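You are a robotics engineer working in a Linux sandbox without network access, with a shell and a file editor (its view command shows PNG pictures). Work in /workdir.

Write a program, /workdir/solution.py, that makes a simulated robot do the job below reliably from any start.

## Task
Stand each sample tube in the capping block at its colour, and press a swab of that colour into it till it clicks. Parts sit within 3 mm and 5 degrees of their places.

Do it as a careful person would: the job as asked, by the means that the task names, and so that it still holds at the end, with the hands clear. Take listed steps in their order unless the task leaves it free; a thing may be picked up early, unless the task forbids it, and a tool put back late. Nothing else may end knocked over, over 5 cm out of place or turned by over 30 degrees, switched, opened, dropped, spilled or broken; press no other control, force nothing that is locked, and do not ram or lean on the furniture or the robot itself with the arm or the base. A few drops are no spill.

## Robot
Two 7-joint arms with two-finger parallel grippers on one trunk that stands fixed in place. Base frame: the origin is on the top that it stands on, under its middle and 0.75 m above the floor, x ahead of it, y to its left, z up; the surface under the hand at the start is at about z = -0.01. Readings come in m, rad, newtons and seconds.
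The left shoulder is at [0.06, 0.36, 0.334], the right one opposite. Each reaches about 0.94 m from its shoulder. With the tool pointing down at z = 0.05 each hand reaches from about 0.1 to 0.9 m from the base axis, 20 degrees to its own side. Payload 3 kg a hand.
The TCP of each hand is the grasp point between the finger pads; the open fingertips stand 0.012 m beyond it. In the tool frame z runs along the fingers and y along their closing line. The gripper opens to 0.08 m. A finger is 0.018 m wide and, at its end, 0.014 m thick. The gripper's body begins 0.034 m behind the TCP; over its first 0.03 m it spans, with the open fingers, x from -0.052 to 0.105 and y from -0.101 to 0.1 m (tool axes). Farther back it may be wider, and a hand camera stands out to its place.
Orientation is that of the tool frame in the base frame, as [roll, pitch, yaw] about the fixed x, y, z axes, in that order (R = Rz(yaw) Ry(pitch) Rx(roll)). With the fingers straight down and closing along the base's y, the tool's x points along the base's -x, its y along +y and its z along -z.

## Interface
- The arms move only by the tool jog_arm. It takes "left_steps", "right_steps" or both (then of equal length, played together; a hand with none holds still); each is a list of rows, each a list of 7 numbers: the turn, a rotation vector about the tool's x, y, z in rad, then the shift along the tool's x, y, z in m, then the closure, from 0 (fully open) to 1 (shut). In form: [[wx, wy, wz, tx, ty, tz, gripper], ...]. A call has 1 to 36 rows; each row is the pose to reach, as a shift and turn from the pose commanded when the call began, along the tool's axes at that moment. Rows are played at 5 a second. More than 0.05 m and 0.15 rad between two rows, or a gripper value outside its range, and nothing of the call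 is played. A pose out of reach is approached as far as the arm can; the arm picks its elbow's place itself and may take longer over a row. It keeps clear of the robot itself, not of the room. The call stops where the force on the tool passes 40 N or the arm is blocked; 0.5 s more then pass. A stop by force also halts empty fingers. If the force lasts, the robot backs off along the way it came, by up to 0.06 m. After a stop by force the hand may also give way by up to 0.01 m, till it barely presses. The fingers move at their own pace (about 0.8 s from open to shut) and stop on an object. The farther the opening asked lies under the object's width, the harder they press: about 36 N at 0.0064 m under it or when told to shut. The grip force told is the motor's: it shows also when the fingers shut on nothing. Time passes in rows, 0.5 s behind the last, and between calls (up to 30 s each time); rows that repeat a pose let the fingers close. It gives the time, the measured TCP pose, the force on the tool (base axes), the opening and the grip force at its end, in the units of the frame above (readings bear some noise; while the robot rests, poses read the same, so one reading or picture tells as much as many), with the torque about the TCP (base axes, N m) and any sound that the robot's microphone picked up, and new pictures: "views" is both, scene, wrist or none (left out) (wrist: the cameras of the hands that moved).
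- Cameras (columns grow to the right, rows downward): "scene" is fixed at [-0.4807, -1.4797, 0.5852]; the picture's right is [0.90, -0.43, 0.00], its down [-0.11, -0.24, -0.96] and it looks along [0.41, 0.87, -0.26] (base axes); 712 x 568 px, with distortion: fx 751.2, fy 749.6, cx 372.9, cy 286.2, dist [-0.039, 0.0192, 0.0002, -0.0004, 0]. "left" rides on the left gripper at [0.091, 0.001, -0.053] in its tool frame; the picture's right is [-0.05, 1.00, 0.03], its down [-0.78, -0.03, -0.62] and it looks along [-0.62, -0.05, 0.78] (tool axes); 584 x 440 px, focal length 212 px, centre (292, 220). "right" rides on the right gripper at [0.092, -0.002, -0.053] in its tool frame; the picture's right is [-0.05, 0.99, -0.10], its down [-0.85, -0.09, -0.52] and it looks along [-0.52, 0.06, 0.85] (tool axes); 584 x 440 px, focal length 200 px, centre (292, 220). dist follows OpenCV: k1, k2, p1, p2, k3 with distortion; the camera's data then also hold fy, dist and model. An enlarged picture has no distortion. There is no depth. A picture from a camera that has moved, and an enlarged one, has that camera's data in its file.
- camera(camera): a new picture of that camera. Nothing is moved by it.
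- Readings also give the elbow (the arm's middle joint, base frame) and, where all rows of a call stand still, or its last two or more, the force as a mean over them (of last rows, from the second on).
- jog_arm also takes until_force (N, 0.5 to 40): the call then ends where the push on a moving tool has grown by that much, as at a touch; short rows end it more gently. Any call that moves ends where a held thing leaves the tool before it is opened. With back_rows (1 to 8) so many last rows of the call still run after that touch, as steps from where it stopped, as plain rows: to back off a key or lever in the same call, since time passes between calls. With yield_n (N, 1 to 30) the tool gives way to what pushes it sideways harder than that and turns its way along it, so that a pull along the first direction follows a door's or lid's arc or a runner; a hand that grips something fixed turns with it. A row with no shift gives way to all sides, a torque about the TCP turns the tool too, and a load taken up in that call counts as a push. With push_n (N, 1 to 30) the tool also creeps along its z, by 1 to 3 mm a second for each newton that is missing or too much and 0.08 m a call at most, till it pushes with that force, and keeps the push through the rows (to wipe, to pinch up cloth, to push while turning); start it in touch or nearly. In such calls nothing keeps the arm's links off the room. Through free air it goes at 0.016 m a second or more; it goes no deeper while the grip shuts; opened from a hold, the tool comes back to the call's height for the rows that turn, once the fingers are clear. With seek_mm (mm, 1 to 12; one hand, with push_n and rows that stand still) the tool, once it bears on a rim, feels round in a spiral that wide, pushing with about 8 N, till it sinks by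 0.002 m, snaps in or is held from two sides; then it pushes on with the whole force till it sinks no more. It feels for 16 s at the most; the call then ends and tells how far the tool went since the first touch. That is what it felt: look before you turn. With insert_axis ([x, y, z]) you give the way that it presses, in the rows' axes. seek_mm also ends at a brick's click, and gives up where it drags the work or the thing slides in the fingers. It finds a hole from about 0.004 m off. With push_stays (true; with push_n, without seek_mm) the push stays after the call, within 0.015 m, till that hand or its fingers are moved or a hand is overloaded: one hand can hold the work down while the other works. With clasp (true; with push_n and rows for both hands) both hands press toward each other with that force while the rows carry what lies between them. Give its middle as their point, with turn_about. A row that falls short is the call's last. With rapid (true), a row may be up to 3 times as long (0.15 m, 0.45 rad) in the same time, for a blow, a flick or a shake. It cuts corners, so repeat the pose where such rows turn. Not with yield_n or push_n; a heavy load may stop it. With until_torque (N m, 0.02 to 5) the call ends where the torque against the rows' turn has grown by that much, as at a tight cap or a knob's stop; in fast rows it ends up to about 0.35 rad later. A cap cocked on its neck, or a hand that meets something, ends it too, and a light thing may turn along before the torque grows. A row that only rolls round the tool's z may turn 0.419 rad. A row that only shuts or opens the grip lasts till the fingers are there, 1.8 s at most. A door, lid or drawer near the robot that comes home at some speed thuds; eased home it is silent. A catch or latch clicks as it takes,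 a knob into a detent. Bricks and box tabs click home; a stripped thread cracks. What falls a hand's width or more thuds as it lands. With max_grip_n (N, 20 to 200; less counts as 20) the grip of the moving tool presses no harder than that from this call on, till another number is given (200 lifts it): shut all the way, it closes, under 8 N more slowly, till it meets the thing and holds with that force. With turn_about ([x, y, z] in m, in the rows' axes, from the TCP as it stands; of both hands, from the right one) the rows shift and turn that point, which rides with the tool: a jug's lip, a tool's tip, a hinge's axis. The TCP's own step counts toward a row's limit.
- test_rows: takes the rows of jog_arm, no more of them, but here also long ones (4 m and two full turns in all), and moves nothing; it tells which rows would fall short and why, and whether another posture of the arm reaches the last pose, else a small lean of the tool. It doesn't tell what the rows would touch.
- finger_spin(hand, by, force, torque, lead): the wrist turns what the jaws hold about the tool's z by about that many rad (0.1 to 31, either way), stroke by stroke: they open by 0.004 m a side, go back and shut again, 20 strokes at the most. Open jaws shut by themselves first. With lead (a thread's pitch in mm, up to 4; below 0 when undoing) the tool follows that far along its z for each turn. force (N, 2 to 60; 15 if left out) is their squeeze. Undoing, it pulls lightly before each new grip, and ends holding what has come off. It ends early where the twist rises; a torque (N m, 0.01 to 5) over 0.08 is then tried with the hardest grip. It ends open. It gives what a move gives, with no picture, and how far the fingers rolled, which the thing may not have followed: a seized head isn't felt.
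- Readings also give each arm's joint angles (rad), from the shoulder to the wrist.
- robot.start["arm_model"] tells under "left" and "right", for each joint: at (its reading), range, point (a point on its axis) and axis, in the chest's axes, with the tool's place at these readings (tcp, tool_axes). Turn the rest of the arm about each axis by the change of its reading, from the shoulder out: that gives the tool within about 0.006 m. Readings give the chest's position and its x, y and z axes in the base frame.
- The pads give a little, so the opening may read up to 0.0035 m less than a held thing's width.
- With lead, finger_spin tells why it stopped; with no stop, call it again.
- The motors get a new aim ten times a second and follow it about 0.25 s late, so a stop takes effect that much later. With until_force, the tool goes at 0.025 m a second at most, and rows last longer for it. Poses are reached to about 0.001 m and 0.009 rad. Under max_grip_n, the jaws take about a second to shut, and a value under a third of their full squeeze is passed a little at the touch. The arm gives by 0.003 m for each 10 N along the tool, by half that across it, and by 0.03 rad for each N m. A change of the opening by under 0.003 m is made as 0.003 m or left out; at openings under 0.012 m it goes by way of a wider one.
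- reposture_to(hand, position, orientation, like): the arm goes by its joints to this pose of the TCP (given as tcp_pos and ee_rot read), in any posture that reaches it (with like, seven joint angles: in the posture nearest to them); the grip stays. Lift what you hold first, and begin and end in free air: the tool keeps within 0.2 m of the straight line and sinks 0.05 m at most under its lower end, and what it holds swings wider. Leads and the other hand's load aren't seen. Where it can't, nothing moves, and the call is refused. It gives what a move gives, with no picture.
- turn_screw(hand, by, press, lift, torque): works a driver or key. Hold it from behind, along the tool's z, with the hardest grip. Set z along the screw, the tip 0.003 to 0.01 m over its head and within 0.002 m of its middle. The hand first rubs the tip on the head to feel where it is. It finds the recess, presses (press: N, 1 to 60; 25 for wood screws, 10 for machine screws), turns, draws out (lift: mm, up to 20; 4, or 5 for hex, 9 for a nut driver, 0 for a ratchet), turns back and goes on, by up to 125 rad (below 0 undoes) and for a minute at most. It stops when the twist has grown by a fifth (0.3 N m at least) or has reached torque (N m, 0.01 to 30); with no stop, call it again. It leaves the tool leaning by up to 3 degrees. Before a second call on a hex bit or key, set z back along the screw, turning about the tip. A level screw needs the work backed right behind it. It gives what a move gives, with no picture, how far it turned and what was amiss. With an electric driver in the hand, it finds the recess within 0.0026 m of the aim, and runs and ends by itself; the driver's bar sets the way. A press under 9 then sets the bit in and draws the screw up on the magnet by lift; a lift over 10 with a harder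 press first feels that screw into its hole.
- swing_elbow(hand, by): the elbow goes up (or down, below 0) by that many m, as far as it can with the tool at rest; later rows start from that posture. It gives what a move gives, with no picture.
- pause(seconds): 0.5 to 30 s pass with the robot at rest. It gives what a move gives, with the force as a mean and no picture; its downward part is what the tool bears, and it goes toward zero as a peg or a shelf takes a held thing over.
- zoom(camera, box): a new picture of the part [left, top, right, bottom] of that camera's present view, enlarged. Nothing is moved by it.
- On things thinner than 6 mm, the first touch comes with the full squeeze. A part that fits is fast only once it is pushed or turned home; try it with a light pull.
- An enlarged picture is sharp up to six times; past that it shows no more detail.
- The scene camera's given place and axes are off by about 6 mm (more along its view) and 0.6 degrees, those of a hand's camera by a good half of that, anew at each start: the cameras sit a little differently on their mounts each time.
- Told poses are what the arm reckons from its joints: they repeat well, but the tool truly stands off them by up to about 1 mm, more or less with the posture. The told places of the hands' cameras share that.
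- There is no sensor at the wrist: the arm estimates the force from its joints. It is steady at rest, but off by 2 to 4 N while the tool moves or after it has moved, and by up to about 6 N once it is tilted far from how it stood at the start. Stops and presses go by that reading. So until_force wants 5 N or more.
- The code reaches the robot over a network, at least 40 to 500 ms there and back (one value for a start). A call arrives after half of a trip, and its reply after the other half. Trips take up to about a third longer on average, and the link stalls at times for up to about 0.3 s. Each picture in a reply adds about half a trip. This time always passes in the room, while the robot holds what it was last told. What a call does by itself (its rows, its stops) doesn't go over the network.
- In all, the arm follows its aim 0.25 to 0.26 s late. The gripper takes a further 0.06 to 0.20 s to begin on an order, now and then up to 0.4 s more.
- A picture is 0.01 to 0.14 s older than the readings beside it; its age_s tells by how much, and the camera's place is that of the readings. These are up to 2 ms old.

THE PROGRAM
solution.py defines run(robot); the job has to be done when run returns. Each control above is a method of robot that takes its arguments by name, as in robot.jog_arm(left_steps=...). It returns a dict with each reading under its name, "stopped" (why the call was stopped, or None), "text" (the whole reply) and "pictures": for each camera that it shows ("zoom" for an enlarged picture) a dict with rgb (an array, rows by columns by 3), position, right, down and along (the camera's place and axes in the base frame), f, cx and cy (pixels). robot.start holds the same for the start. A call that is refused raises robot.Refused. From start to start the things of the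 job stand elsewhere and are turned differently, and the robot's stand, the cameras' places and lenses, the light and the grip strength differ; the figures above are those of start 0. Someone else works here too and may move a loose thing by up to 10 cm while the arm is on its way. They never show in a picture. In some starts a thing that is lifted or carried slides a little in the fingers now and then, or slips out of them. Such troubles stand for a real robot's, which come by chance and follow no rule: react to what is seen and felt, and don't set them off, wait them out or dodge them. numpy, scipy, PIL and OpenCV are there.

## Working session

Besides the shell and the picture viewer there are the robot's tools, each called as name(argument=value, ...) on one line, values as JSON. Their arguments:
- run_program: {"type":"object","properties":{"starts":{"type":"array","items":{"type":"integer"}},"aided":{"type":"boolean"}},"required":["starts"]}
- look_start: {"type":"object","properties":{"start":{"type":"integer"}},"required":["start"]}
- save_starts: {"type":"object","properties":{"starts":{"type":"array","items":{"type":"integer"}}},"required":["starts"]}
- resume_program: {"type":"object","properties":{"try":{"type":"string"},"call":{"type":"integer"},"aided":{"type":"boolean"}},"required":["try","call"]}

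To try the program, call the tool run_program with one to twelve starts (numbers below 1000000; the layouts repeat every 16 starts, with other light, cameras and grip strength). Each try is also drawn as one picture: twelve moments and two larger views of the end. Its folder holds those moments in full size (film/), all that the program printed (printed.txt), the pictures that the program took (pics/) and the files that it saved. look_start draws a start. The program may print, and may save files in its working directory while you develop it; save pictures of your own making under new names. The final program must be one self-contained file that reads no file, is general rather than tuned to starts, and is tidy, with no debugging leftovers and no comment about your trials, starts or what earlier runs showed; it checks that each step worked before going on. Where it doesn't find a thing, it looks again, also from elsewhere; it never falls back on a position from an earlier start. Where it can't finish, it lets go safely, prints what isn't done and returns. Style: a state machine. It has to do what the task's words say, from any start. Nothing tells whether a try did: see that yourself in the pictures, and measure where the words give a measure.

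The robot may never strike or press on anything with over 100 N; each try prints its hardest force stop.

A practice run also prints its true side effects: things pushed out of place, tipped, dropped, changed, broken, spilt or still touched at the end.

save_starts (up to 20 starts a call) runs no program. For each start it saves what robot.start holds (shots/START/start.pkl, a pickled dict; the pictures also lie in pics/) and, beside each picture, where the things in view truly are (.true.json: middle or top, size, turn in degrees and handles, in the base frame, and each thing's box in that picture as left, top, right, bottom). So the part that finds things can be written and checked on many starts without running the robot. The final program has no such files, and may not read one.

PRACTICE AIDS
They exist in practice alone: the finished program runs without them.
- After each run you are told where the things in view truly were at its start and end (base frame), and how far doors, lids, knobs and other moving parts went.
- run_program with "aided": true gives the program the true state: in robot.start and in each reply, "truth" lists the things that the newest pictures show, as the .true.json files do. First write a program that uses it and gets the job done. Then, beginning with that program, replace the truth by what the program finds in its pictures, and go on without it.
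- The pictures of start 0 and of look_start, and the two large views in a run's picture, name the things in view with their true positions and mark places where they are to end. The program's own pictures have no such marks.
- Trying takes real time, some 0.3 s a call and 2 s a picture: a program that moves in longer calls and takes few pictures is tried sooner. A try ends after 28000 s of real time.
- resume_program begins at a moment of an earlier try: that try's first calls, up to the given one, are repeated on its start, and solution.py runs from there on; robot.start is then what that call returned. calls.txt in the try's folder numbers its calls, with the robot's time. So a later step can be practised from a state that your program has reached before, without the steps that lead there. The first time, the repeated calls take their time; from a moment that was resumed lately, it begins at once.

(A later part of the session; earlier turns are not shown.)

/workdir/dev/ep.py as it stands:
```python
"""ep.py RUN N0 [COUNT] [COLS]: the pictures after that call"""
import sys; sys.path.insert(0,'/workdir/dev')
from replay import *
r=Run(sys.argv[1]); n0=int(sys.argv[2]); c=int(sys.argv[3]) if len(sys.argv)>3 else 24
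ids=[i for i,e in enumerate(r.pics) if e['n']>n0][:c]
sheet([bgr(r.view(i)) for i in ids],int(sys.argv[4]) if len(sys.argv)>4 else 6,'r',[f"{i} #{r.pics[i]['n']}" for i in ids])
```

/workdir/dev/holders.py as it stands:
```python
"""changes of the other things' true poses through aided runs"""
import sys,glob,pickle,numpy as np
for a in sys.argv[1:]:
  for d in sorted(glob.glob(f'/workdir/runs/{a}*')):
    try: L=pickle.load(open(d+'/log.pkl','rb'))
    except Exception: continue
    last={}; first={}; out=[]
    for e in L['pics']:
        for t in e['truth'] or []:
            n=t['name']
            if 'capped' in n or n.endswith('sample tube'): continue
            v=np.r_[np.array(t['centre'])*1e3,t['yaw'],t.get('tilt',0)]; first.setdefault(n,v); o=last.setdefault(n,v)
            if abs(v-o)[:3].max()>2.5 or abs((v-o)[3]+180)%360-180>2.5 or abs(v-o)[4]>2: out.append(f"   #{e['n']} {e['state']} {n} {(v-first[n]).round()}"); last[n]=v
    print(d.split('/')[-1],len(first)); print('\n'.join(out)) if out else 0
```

```bash
cd /workdir && python3 dev/holders.py 032; for s in 112 116 118 121 122; do echo == $s; awk '/SETBACK/{f=1} $1=="#"{n=$2} f{print n, $0}' runs/032_start$s/log.txt | grep " approach\|SETBACK\| loose.*swab" | grep -v "tilt [0-2]\.[0-9]/[0-2]$" | cut -c1-150; done
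```

```text
032_start112 4
032_start114 4
032_start116 4
   #370 SURVEY white swab holder [ 1. -2.  0.  3.  0.]
   #486 THREAD_SWAB white swab holder [ 43. 114.   0.  -8.   0.]
032_start118 4
032_start121 4
032_start122 4
   #263 SURVEY white swab holder [3. 4. 0. 2. 0.]
== 112
213 SETBACK CARRY test lean
249 loose red swab [0.1609 0.1586 0.1153] [ 0.8064 -0.2387  0.5411] ERR [-0.4 -0.3  0.5] tilt 57.2/57
290 SETBACK CARRY stopped in row 7 (right hand): the held thing left the tool; the commanded pose is now the measured one
327 loose red swab [0.1612 0.1584 0.1147] [ 0.8128 -0.2404  0.5307] ERR [-0.5 -0.4  0.5] tilt 58.0/57
339   # 339 swing_elbow right 696.5 [0.2284, -0.0347, 0.2645] q [0.888, -0.48, 0.211, 2.733, 0.127, 0.885, -1.105] F [0.1, 0.0, 0.4] w 0.0179 42.0 {'h
374   # 374 swing_elbow right 755.0 [0.1587, 0.192, 0.1693] q [0.593, 0.396, 0.668, 2.159, 0.651, 0.799, -2.087] F [1.1, -0.4, 2.4] w 0.03 0.0 {'hand'
375 SETBACK CARRY test lean
413 loose green swab [0.1514 0.2004 0.1113] [ 0.8974 -0.195   0.3958] ERR [ 0.  -0.9  1.5] tilt 66.7/66
413 loose red swab [0.1611 0.1584 0.1147] [ 0.8106 -0.2408  0.5338] ERR [-0.5 -0.4  0.4] tilt 57.7/57
426   # 426 swing_elbow right 864.1 [0.2044, -0.0091, 0.2653] q [0.883, -0.483, 0.403, 2.738, -0.127, 0.805, -1.682] F [-0.2, 0.8, -0.3] w 0.0179 42.3
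428   # 428 swing_elbow right 868.5 [0.2291, -0.0755, 0.2649] q [0.85, -0.518, 0.298, 2.733, -0.106, 1.063, -0.937] F [-1.1, 0.6, 0.3] w 0.0179 42.4 {
611 approach red swab [-0.0011  0.0009  0.0001] ERR [-0.1 -1.5 -2.3] tilt 54.2/57
613 SETBACK GRASP the fingers did not get down round the red swab
680   # 680 swing_elbow right 1181.7 [0.1704, -0.216, 0.3593] q [0.705, -0.93, 0.169, 2.717, 0.073, 1.796, -0.14] F [0.5, -0.5, 2.0] w 0.03 0.0 {'hand
688   # 688 swing_elbow right 1191.3 [0.3528, -0.5156, 0.3605] q [-0.384, -0.391, -0.093, 2.358, -0.024, 1.625, 0.031] F [1.6, 1.0, 0.5] w 0.03 0.1 {'
691 loose red swab [0.161  0.1583 0.1139] [ 0.8165 -0.2482  0.5212] ERR [-0.9 -0.1  0.2] tilt 58.6/57
691 loose green swab [0.1509 0.2005 0.1105] [ 0.8981 -0.2011  0.3912] ERR [-0.5 -0.4  1. ] tilt 67.0/65
699 approach red swab [ 0.0009 -0.0002  0.0006] ERR [-1.5 -0.1  3.4] tilt 61.6/57
703 SETBACK CARRY stopped in row 13 (right hand): the held thing left the tool; the commanded pose is now the measured one
741 loose red swab [0.1609 0.1543 0.1136] [ 0.7997 -0.3475  0.4896] ERR [-0.1  0.4  0.7] tilt 60.7/60
741 loose green swab [0.1509 0.2006 0.112 ] [ 0.8861 -0.1928  0.4215] ERR [ 0.1 -0.8  0.8] tilt 65.1/65
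749 approach red swab [ 0.0014 -0.      0.0001] ERR [ 1.  -0.4  0.7] tilt 60.6/60
755   # 755 swing_elbow right 1352.3 [0.2275, -0.1094, 0.2647] q [1.143, -0.597, -0.054, 2.798, -0.25, 1.133, -0.696] F [-0.8, 0.3, 1.0] w 0.0168 42.3
896 loose green swab [0.1508 0.2005 0.1114] [ 0.895  -0.1942  0.4016] ERR [-0.4 -0.8  1.3] tilt 66.3/65
== 116
215 SETBACK CARRY test lean
221   # 221 swing_elbow left 422.5 [0.2708, 0.3441, 0.3594] q [0.408, -0.834, -0.271, 2.655, -0.119, 1.749, 0.199] F [-3.1, 0.7, -0.9] w 0.0297 0.0 {'
248 loose red swab [0.3447 0.1962 0.1168] [ 0.2733 -0.7998  0.5344] ERR [-2.3  0.2  1.4] tilt 57.7/56
251   # 251 swing_elbow left 470.1 [0.2171, 0.1052, 0.7502] q [0.393, -0.428, 0.33, 1.297, 0.176, 2.244, -0.209] F [-1.1, 0.4, -0.3] w 0.0297 0.1 {'ha
261 SETBACK CARRY stopped in row 13 (right hand): the held thing left the tool; the commanded pose is now the measured one
268   # 268 swing_elbow left 503.6 [0.27, 0.3448, 0.3597] q [0.391, -0.834, -0.258, 2.656, -0.112, 1.751, 0.185] F [-2.2, 0.5, -0.8] w 0.0297 0.0 {'ha
297 loose red swab [ 0.1284  0.148  -0.0002] [-0.4762  0.113  -0.872 ] ERR [ 0.6 -2.2  3.8] tilt 150.7/150
297 loose red swab [0.3462 0.1969 0.1176] [ 0.2966 -0.7938  0.531 ] ERR [-2.1  0.5  2.4] tilt 57.9/56
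303   # 303 swing_elbow right 563.8 [0.2689, 0.2404, 0.1473] q [1.019, 0.504, 0.23, 1.881, -0.152, 0.773, -0.241] F [-1.0, 1.0, 0.7] w 0.03 0.0 {'hand
363   # 363 swing_elbow right 668.1 [0.319, 0.2053, 0.1636] q [0.15, 0.668, 0.939, 2.33, -0.054, -0.204, -0.766] F [-1.0, 2.9, -1.6] w 0.03 0.0 {'hand
364 SETBACK CARRY test lean
405   # 405 swing_elbow left 753.9 [0.1299, 0.1798, 0.3596] q [0.927, -0.892, 0.222, 2.691, 0.096, 1.777, -0.173] F [-1.7, 0.8, -0.3] w 0.0297 0.1 {'h
412   # 412 swing_elbow left 761.1 [0.3437, 0.4564, 0.3593] q [-0.035, -0.508, -0.253, 2.445, -0.084, 1.642, 0.112] F [-1.4, 1.2, 0.6] w 0.0297 0.1 {'
429   # 429 swing_elbow right 777.9 [0.1013, -0.0591, 0.3601] q [0.955, -0.527, 0.417, 2.429, 0.134, 1.653, -0.18] F [-1.7, -2.4, 0.5] w 0.03 0.1 {'ha
436   # 436 swing_elbow right 785.2 [0.2459, -0.377, 0.359] q [0.005, -0.897, -0.08, 2.707, -0.031, 1.78, 0.058] F [0.2, -0.7, -0.5] w 0.03 0.0 {'hand
441 loose red swab [0.3513 0.1933 0.1057] [ 0.4905 -0.8714 -0.0053] ERR [-6.7  3.2 19. ] tilt 90.3/57
441 loose red swab [0.1297 0.1393 0.0064] [-0.3778 -0.9259  0.007 ] ERR [ -3.5  46.2 -38. ] tilt 89.6/150
441 loose blue swab [0.3013 0.2215 0.1139] [-0.1618 -0.8885  0.4295] ERR [-0.8 -0.6  0.3] tilt 64.6/66
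475 approach red swab [-0.0008 -0.0009  0.0004] ERR [-3.5  4.2 22.7] tilt 93.7/57
484   # 484 swing_elbow right 908.3 [0.2106, 0.1611, 0.2655] q [0.819, 0.66, 0.496, 1.4, 0.068, 1.951, -2.67] F [-3.3, -1.9, 4.1] w 0.0179 41.4 {'hand
513 SETBACK PRESS_CAP the red swab did not click
517   # 517 swing_elbow right 959.5 [0.3825, -0.0921, 0.5073] q [0.581, -0.431, 0.087, 2.061, 0.035, 1.511, -1.831] F [-2.6, -0.9, 0.3] w 0.03 0.0 {'h
523   # 523 swing_elbow left 973.7 [0.2702, 0.3447, 0.36] q [0.398, -0.834, -0.262, 2.655, -0.115, 1.751, 0.192] F [-2.3, 1.6, -0.6] w 0.0297 0.1 {'ha
559   # 559 swing_elbow left 1043.5 [0.1293, 0.1811, 0.3605] q [0.934, -0.894, 0.213, 2.691, 0.094, 1.784, -0.175] F [-1.9, 1.0, 0.2] w 0.0297 0.1 {'h
566   # 566 swing_elbow left 1051.0 [0.3446, 0.4561, 0.3595] q [-0.028, -0.506, -0.26, 2.442, -0.08, 1.642, 0.106] F [-1.6, 3.6, 0.1] w 0.0297 0.0 {'h
583   # 583 swing_elbow right 1067.9 [0.1018, -0.0585, 0.3593] q [0.962, -0.525, 0.412, 2.433, 0.131, 1.646, -0.182] F [-1.5, -2.6, 2.3] w 0.03 0.1 {'
590   # 590 swing_elbow right 1075.3 [0.2432, -0.3785, 0.3599] q [0.002, -0.908, -0.084, 2.71, -0.033, 1.787, 0.066] F [-1.3, 0.0, 0.8] w 0.03 0.0 {'h
595 loose red swab [0.1301 0.1381 0.0076] [-0.3632 -0.9317 -0.0007] ERR [ -3.9  46.3 -36.4] tilt 90.0/150
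595 loose red swab [0.1957 0.1747 0.116 ] [0.3237 0.8632 0.3875] ERR [0.9 0.3 1.7] tilt 67.2/67
595 loose blue swab [0.3167 0.3901 0.1122] [-0.9031  0.1371  0.4069] ERR [-0.7  0.5 -0.2] tilt 66.0/64
601   # 601 swing_elbow right 1120.0 [0.1901, 0.1637, 0.1775] q [1.004, 0.602, 0.365, 1.634, -0.103, 1.609, 0.201] F [-2.8, -2.7, 3.1] w 0.03 0.1 {'ha
603 approach red swab [-0.0002  0.0005 -0.0002] ERR [ 0.1 -0.1  4.2] tilt 70.2/67
611   # 611 swing_elbow right 1148.4 [0.1928, 0.1557, 0.2649] q [1.833, 0.365, -0.721, 1.836, 0.538, 1.553, -2.707] F [-2.1, -2.4, 1.2] w 0.0168 41.2 
613   # 613 swing_elbow right 1151.0 [0.1919, 0.1569, 0.2648] q [1.536, 0.309, -0.375, 1.834, 0.431, 1.513, -2.648] F [-0.8, -2.2, 1.4] w 0.0168 40.7 
636   # 636 swing_elbow right 1191.3 [0.3812, -0.1277, 0.5532] q [0.702, -0.51, -0.099, 2.023, 0.077, 1.573, -1.134] F [-0.7, -0.8, 0.6] w 0.0297 0.0 
674   # 674 swing_elbow left 1269.7 [0.1301, 0.1793, 0.3606] q [0.935, -0.888, 0.208, 2.69, 0.098, 1.778, -0.164] F [-1.0, 0.4, 1.9] w 0.0297 0.0 {'ha
681   # 681 swing_elbow left 1277.0 [0.3448, 0.4563, 0.3612] q [-0.01, -0.511, -0.274, 2.44, -0.087, 1.646, 0.115] F [-0.5, 1.0, 0.4] w 0.0297 0.0 {'h
697   # 697 swing_elbow right 1293.3 [0.1014, -0.0582, 0.3599] q [0.948, -0.525, 0.421, 2.429, 0.138, 1.649, -0.18] F [-1.9, -2.1, 1.5] w 0.0297 0.1 {
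704   # 704 swing_elbow right 1300.5 [0.2455, -0.3771, 0.3593] q [0.003, -0.899, -0.08, 2.709, -0.031, 1.78, 0.059] F [-2.1, 1.1, -0.8] w 0.0297 0.1 {
709 loose red swab [0.1297 0.1381 0.0078] [-0.3905 -0.9206 -0.0093] ERR [ -2.9  45.8 -35.7] tilt 90.5/150
709 loose blue swab [0.3169 0.3898 0.1135] [-0.8868  0.1315  0.4431] ERR [-1.3  0.6 -0.8] tilt 63.7/64
== 118
212 SETBACK CARRY test lean
250   # 250 swing_elbow left 452.9 [0.1317, 0.0739, 0.3598] q [0.892, -0.548, 0.374, 2.454, 0.127, 1.655, -0.171] F [-0.2, 1.5, -2.0] w 0.0304 0.1 {'h
258   # 258 swing_elbow left 459.3 [0.3006, 0.3808, 0.3607] q [0.178, -0.712, -0.222, 2.588, -0.087, 1.7, 0.129] F [0.4, -0.1, 0.9] w 0.0304 0.1 {'han
270   # 270 swing_elbow right 472.9 [0.1396, -0.1653, 0.3594] q [0.92, -0.824, 0.218, 2.656, 0.089, 1.745, -0.148] F [-0.1, -0.2, 0.9] w 0.0297 0.0 {'
277   # 277 swing_elbow right 479.6 [0.331, -0.4581, 0.3588] q [-0.044, -0.548, -0.264, 2.475, -0.087, 1.651, 0.12] F [0.3, 0.4, 0.6] w 0.0297 0.1 {'h
279 loose red swab [0.2084 0.1813 0.1262] [ 0.0865 -0.7939  0.6019] ERR [ 0.6 -0.   1.1] tilt 53.0/53
286   # 286 swing_elbow right 517.2 [0.1449, 0.239, 0.1526] q [1.3, 0.41, 0.134, 2.009, -0.084, 0.73, -0.958] F [-0.1, 0.3, 1.1] w 0.0297 0.1 {'hand':
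351   # 351 swing_elbow right 618.0 [0.1553, 0.1017, 0.1868] q [2.623, 0.112, -1.218, 2.833, 0.023, -0.374, 0.162] F [-0.2, 2.6, 0.2] w 0.03 0.0 {'han
353   # 353 swing_elbow right 622.7 [0.1736, 0.1588, 0.1996] q [1.934, 0.164, -0.581, 2.267, 0.143, 0.745, -0.012] F [-0.9, 0.2, 1.3] w 0.03 0.2 {'han
353 SETBACK CARRY test lean
356   # 356 swing_elbow right 631.1 [0.3421, -0.2579, 0.7508] q [1.213, -0.463, -0.44, 1.281, -0.255, 2.272, 0.304] F [0.1, 2.0, 1.4] w 0.03 0.0 {'han
360   # 360 swing_elbow left 639.2 [0.245, 0.2585, 0.3599] q [0.737, -0.819, -0.19, 2.656, -0.082, 1.744, 0.134] F [0.7, -0.7, -1.7] w 0.0304 0.1 {'ha
382 loose green swab [0.1517 0.1145 0.1187] [-0.4261 -0.8248  0.3717] ERR [ 0.2 -0.1  1.3] tilt 68.2/66
382 loose red swab [0.2083 0.1807 0.1251] [ 0.0899 -0.7923  0.6035] ERR [ 0.4 -0.7 -0.1] tilt 52.9/53
391 approach green swab [0.001  0.0014 0.0004] ERR [1.  1.9 3. ] tilt 69.6/66
446 SETBACK APPROACH the red swab is not where it was
476 loose red swab [0.1826 0.1859 0.1226] [-0.5442 -0.6823  0.4881] ERR [ 0.5 -0.5  0.7] tilt 60.8/60
493 SETBACK CARRY test lean
499   # 499 swing_elbow left 886.6 [0.245, 0.2587, 0.3597] q [0.738, -0.82, -0.194, 2.658, -0.084, 1.742, 0.14] F [1.0, -0.6, -1.4] w 0.0304 0.1 {'han
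523 loose red swab [0.1826 0.186  0.1224] [-0.5449 -0.6824  0.4872] ERR [ 0.5 -0.4  0.6] tilt 60.8/60
523 loose green swab [0.1181 0.188  0.1234] [-0.824  -0.243   0.5118] ERR [ 0.4 -0.7  0.2] tilt 59.2/60
531   # 531 swing_elbow right 945.5 [0.1893, 0.1937, 0.1808] q [0.812, 0.241, 0.485, 2.307, -1.625, 0.332, -1.271] F [-0.5, 2.0, 2.0] w 0.03 0.0 {'han
533 approach red swab [0.0007 0.0008 0.0008] ERR [0.7 1.6 2.6] tilt 62.3/60
539   # 539 swing_elbow right 962.9 [0.1979, -0.0575, 0.2637] q [0.682, -0.347, 0.461, 2.545, 0.105, 1.326, -3.323] F [-0.5, -0.3, 0.5] w 0.0172 26.8 
568   # 568 swing_elbow right 997.6 [0.2721, -0.119, 0.5] q [0.379, -0.731, 0.262, 2.262, 0.267, 1.67, -2.229] F [-0.9, 0.7, 1.0] w 0.03 0.0 {'hand': 
570   # 570 swing_elbow right 1001.5 [0.2406, -0.1119, 0.6575] q [0.436, -0.641, 0.246, 1.785, 0.197, 1.953, -0.951] F [-0.7, 0.7, 1.5] w 0.03 0.1 {'h
572   # 572 swing_elbow right 1005.9 [0.222, -0.1071, 0.7503] q [0.752, -0.393, 0.14, 1.302, 0.066, 2.225, -0.084] F [-0.8, 1.2, 1.1] w 0.03 0.0 {'han
600 approach green swab [0.0003 0.0031 0.0002] ERR [-0.4 -0.3 -1. ] tilt 57.5/60
617 approach green swab [-0.0002  0.0002 -0.0002] ERR [-0.3  0.9 -7. ] tilt 83.7/90
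622   # 622 swing_elbow right 1093.9 [0.2065, -0.1465, 0.2658] q [0.581, -0.52, -0.145, 2.848, 0.674, 1.457, -2.456] F [-1.1, 0.2, 0.7] w 0.0172 26.4 
634 SETBACK PRESS_SWAB the plug of the green swab did not enter the tube
649 SETBACK PRESS_SWAB the plug of the green swab did not enter the tube
664 SETBACK PRESS_SWAB the green swab is not to be seen in the fingers
669   # 669 swing_elbow right 1211.5 [0.3265, 0.0605, 0.2647] q [2.234, -0.599, -1.353, 2.557, -0.492, 0.45, -3.637] F [-1.2, 1.2, 2.3] w 0.0172 26.7 
677   # 677 swing_elbow right 1236.5 [0.4364, -0.145, 0.4734] q [0.785, -0.496, -0.183, 2.229, -0.194, 1.274, -2.47] F [-0.5, 0.7, 1.8] w 0.03 0.2 {'h
718   # 718 swing_elbow left 1305.4 [0.1307, 0.0751, 0.3593] q [0.878, -0.557, 0.389, 2.459, 0.129, 1.655, -0.178] F [1.1, 0.7, -0.4] w 0.0304 0.0 {'h
739   # 739 swing_elbow right 1325.8 [0.1393, -0.1663, 0.3613] q [0.906, -0.829, 0.222, 2.655, 0.098, 1.756, -0.168] F [-0.5, -0.9, 1.4] w 0.03 0.0 {'
746   # 746 swing_elbow right 1332.6 [0.3308, -0.4577, 0.3603] q [-0.063, -0.55, -0.246, 2.475, -0.084, 1.651, 0.113] F [-0.7, -0.2, 1.7] w 0.03 0.0 {
749 loose green swab [0.3294 0.0454 0.0087] [ 0.1872 -0.9823 -0.003 ] ERR [0.1 0.4 0.8] tilt 90.2/90
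756 approach green swab [-0.0004 -0.0011 -0.0002] ERR [-0.1 -0.7 -0.7] tilt 88.8/90
766 SETBACK THREAD_SWAB the green swab has turned in the fingers
== 121
222 SETBACK CARRY test lean
246   # 246 swing_elbow right 422.9 [0.0829, -0.0585, 0.3613] q [1.133, -0.515, 0.314, 2.436, 0.101, 1.646, -0.138] F [-0.6, -0.6, -0.4] w 0.0298 0.1 
257 loose red swab [0.3596 0.1113 0.1133] [-0.8076 -0.4281  0.4055] ERR [ 0.  -0.1  1. ] tilt 66.1/65
263 approach red swab [0.0001 0.     0.0009] ERR [0.5 0.2 2.9] tilt 67.3/65
270   # 270 swing_elbow right 468.1 [0.334, 0.2678, 0.2652] q [0.778, 0.798, 0.524, 1.115, -0.124, 1.607, -2.428] F [-0.2, -0.3, 0.7] w 0.0168 32.2 {'
329 SETBACK CARRY test lean
354   # 354 swing_elbow right 594.5 [0.0847, -0.0594, 0.3602] q [1.131, -0.517, 0.312, 2.44, 0.098, 1.642, -0.133] F [-0.5, -0.1, -0.5] w 0.0299 0.1 {
366 loose green swab [0.443  0.1752 0.1146] [-0.7323 -0.4986  0.4637] ERR [-0.7 -0.4  0.1] tilt 62.4/63
430 SETBACK CARRY test lean
455   # 455 swing_elbow right 758.7 [0.0841, -0.0604, 0.3601] q [1.382, -0.494, 0.094, 2.443, 0.03, 1.637, -0.038] F [0.3, 0.0, 0.0] w 0.0298 0.0 {'ha
466 loose red swab [0.4207 0.1355 0.1128] [-0.8074 -0.4237  0.4107] ERR [ 0.1 -0.2  0.2] tilt 65.8/67
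466 loose green swab [0.4432 0.1753 0.1146] [-0.7258 -0.4911  0.4817] ERR [ 0.1 -0.7 -0.9] tilt 61.2/63
469   # 469 swing_elbow left 794.0 [0.1997, 0.0944, 0.7498] q [0.442, -0.426, 0.344, 1.292, 0.176, 2.251, -0.211] F [1.0, 1.6, 1.4] w 0.0296 0.0 {'han
476 approach green swab [-0.0002 -0.0001  0.0009] ERR [ 1.  -0.4  2.1] tilt 63.8/63
482   # 482 swing_elbow right 825.4 [0.1849, 0.1162, 0.2648] q [0.93, -0.194, 0.391, 2.562, 0.337, 0.475, -0.529] F [-1.1, 0.6, -0.8] w 0.017 32.0 {'h
524   # 524 swing_elbow right 882.2 [0.0861, -0.0605, 0.3594] q [1.14, -0.515, 0.302, 2.443, 0.094, 1.641, -0.129] F [-1.5, 0.0, -0.5] w 0.0299 0.1 {'
535 loose red swab [0.4205 0.1359 0.1135] [-0.8059 -0.4203  0.417 ] ERR [-0.1 -1.  -0.4] tilt 65.4/67
== 122
252 SETBACK CARRY test lean
292   # 292 swing_elbow left 509.1 [0.3615, 0.2979, 0.2658] q [-0.192, -0.648, 0.367, 2.8, 0.307, 1.108, 0.284] F [1.3, -2.2, -1.3] w 0.0179 28.0 {'ha
347 SETBACK CARRY test lean
350   # 350 swing_elbow right 608.2 [0.2932, -0.172, 0.7497] q [0.468, -0.394, 0.117, 1.307, 0.056, 2.222, -0.077] F [-0.7, -0.3, 1.1] w 0.0298 0.0 {'
445   # 445 swing_elbow right 747.2 [0.2397, -0.0438, 0.1649] q [-0.192, -0.525, 1.936, 2.941, 1.269, -0.293, 0.206] F [0.2, -0.6, 1.3] w 0.0296 0.1 {
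447   # 447 swing_elbow right 751.6 [0.2977, -0.023, 0.2001] q [0.257, -0.239, 0.728, 2.658, 0.26, 0.681, 0.422] F [-0.2, -1.2, 1.4] w 0.0296 0.0 {'ha
447 SETBACK CARRY test lean
466   # 466 swing_elbow left 775.4 [0.3489, 0.4421, 0.7486] q [0.326, -0.428, -0.323, 1.304, -0.162, 2.239, 0.202] F [1.1, -0.3, 1.3] w 0.0301 0.1 {'h
526   # 526 swing_elbow right 847.0 [0.0928, -0.1616, 0.3586] q [1.187, -0.859, 0.178, 2.683, 0.077, 1.752, -0.136] F [-0.9, 1.3, 2.9] w 0.0296 0.2 {'
530 loose blue swab [ 0.2546 -0.0345  0.1118] [-0.8662 -0.1617  0.4727] ERR [-0.7 -2.6 -3.2] tilt 61.8/65
533   # 533 swing_elbow left 875.6 [0.2797, 0.1569, 0.7491] q [0.511, -0.394, 0.131, 1.306, 0.063, 2.229, -0.075] F [0.4, 1.2, 1.0] w 0.0301 0.1 {'han
539 approach blue swab [-0.001  -0.0003 -0.0002] ERR [-0.  -0.6  0.9] tilt 66.8/65
572 SETBACK CARRY stopped in row 1 (right hand): the arm was blocked (forearm on something outside); the commanded pose is now the measured one
575 SETBACK CARRY stopped in row 3 (right hand): the arm was blocked; the commanded pose is now the measured one
579   # 579 swing_elbow right 956.5 [0.2248, 0.1529, 0.2647] q [-0.016, 0.173, 1.3, 2.192, -0.208, 0.906, 0.009] F [-0.9, 0.8, -0.1] w 0.0178 27.9 {'h
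598   # 598 swing_elbow right 983.8 [0.3076, 0.241, 0.2647] q [0.749, 0.41, 0.492, 1.742, -0.218, 1.045, -1.126] F [0.3, -1.5, 0.6] w 0.0298 0.0 {'han
607   # 607 swing_elbow left 991.4 [0.3495, 0.4406, 0.7487] q [-0.009, -0.394, -0.148, 1.306, -0.066, 2.227, 0.086] F [0.8, -1.9, 0.0] w 0.0301 0.0 {'
```

```bash
cd /workdir && f(){ awk -v a=$2 -v b=$3 '$1=="#"{n=$2} n>=a&&n<=b{print}' runs/032_start$1/log.txt | sed 's/ q \[[^]]*\]//' | grep -v "^cand\|zoom" | cut -c1-150; }; f 122 566 573; echo; f 116 441 441 | grep -v "^loose.*tube" | head -50; python3 dev/ep.py 032_start116 364 12 4
```

```text
  # 566 jog_arm right 932.5 [0.3529, 0.0384, 0.1478] F [-0.6, -0.1, 1.0] w 0.0301 0.1 {} []
  # 567 jog_arm right 934.8 [0.3529, 0.0392, 0.1114] F [-0.2, -0.5, 2.6] w 0.0301 0.1 {'until_force': 7.0} []
  # 568 jog_arm right 936.2 [0.3529, 0.0391, 0.1116] F [-0.1, -0.4, 3.3] w 0.0178 28.2 {} []
STATE CARRY 151.8
  # 569 jog_arm right 938.3 [0.3528, 0.0392, 0.1402] F [-0.8, -0.2, -0.2] w 0.0178 28.6 {} []
  # 571 jog_arm right 942.3 [0.3532, 0.039, 0.1419] F [-0.7, 1.1, -0.3] w 0.0178 27.7 {} []
  # 572 jog_arm right 945.7 [0.3533, 0.0392, 0.1438] F [0.5, -0.1, 0.8] w 0.0178 27.7 {} [('the right forearm leant on something, up to 92 N', ''), ('
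SETBACK CARRY stopped in row 1 (right hand): the arm was blocked (forearm on something outside); the commanded pose is now the measured one
STATE RECOVER 151.9
STATE CARRY 152.5

  peak [0.135  0.145  0.0155] 8.54
  stray (0, 0, 1) red swab [0.1361 0.1454 0.0262] [ 0.1995 -0.0315  0.9794] 0.65
  stray (1, 1, 0) red swab [0.1297 0.1393 0.0064] [-0.3781 -0.9257  0.0057] 0.62
  stray (1, 1, 1) red swab [0.1424 0.1462 0.0234] [ 0.4949 -0.0709  0.8661] 0.78
  peak [0.345  0.205  0.1065] 5.66
  stray (0, 0, 1) red swab [0.3468 0.1986 0.1195] [ 0.1587 -0.5406  0.8262] 0.63
  stray (1, 1, 0) red swab [0.3513 0.1933 0.1057] [ 0.4905 -0.8714 -0.0053] 0.67
  stray (1, 1, 1) red swab [0.3497 0.1926 0.104 ] [ 0.4099 -0.908  -0.0867] 0.74
  peak [0.135  0.145  0.0155] 8.54
  stray (0, 0, 1) red swab [0.1361 0.1454 0.0262] [ 0.1995 -0.0315  0.9794] 0.65
  stray (1, 1, 0) red swab [0.1297 0.1393 0.0064] [-0.3781 -0.9257  0.0057] 0.62
  stray (1, 1, 1) red swab [0.1424 0.1462 0.0234] [ 0.4949 -0.0709  0.8661] 0.78
  peak [ 0.495  -0.015   0.0645] 3.08
  stray (0, 0, 1) red swab [ 0.4939 -0.0142  0.0796] [ 0.1891 -0.0815  0.9786] 0.38
  stray (1, 1, 0) red swab [ 0.501  -0.0123  0.0708] [ 0.9931  0.1171 -0.0054] 0.26
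  stray (1, 1, 1) red swab [ 0.5078 -0.0153  0.0729] [ 0.7177 -0.2016  0.6665] 0.44
  peak [ 0.485  -0.07    0.0575] 2.73
  stray (0, 0, 1) red swab [ 0.4823 -0.0685  0.0724] [ 0.1464 -0.1635  0.9756] 0.37
  stray (1, 1, 0) red swab [ 0.4663 -0.0657  0.0631] [-0.9984  0.0554  0.0061] 0.31
  stray (1, 1, 1) red swab [ 0.4941 -0.0672  0.0639] [ 0.8465 -0.049   0.5301] 0.29
  peak [0.14   0.12   0.0435] 2.68
  stray (0, 0, 1) red swab [0.1362 0.1455 0.0262] [ 0.1993 -0.0314  0.9794] 0.59
  stray (1, 1, 0) red swab [0.1297 0.1393 0.0064] [-0.3778 -0.9259  0.007 ] 0.64
  stray (1, 1, 1) red swab [0.1424 0.1462 0.0234] [ 0.4928 -0.0725  0.8671] 0.77
  peak [0.305  0.24   0.0995] 5.64
  stray (0, 0, 1) blue swab [0.3043 0.2323 0.1189] [0.08   0.1232 0.9892] 0.42
  racked [0.3046 0.2313 0.1184] 0.31
  stray (1, 1, 0) blue swab [0.3032 0.2197 0.1058] [-0.0808 -0.9967  0.0036] 0.65
  stray (1, 1, 1) blue swab [0.3013 0.2215 0.1139] [-0.1618 -0.8885  0.4295] 0.99
loose green swab [0.3664 0.1982 0.1197] [-0.      0.0002  1.    ] ERR [1.4 0.2 0.7] tilt 0.0/0
loose red swab [0.3513 0.1933 0.1057] [ 0.4905 -0.8714 -0.0053] ERR [-6.7  3.2 19. ] tilt 90.3/57
loose red swab [0.1297 0.1393 0.0064] [-0.3778 -0.9259  0.007 ] ERR [ -3.5  46.2 -38. ] tilt 89.6/150
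loose blue swab [0.3013 0.2215 0.1139] [-0.1618 -0.8885  0.4295] ERR [-0.8 -0.6  0.3] tilt 64.6/66
STATE CHOOSE 213.8
option right green swab 5 0.37 [0.6368 1.0687 0.1087 1.8984 0.    ] [ 0.331   1.2523  0.1125  2.5874 -0.    ]
STATE APPROACH 221.3
```

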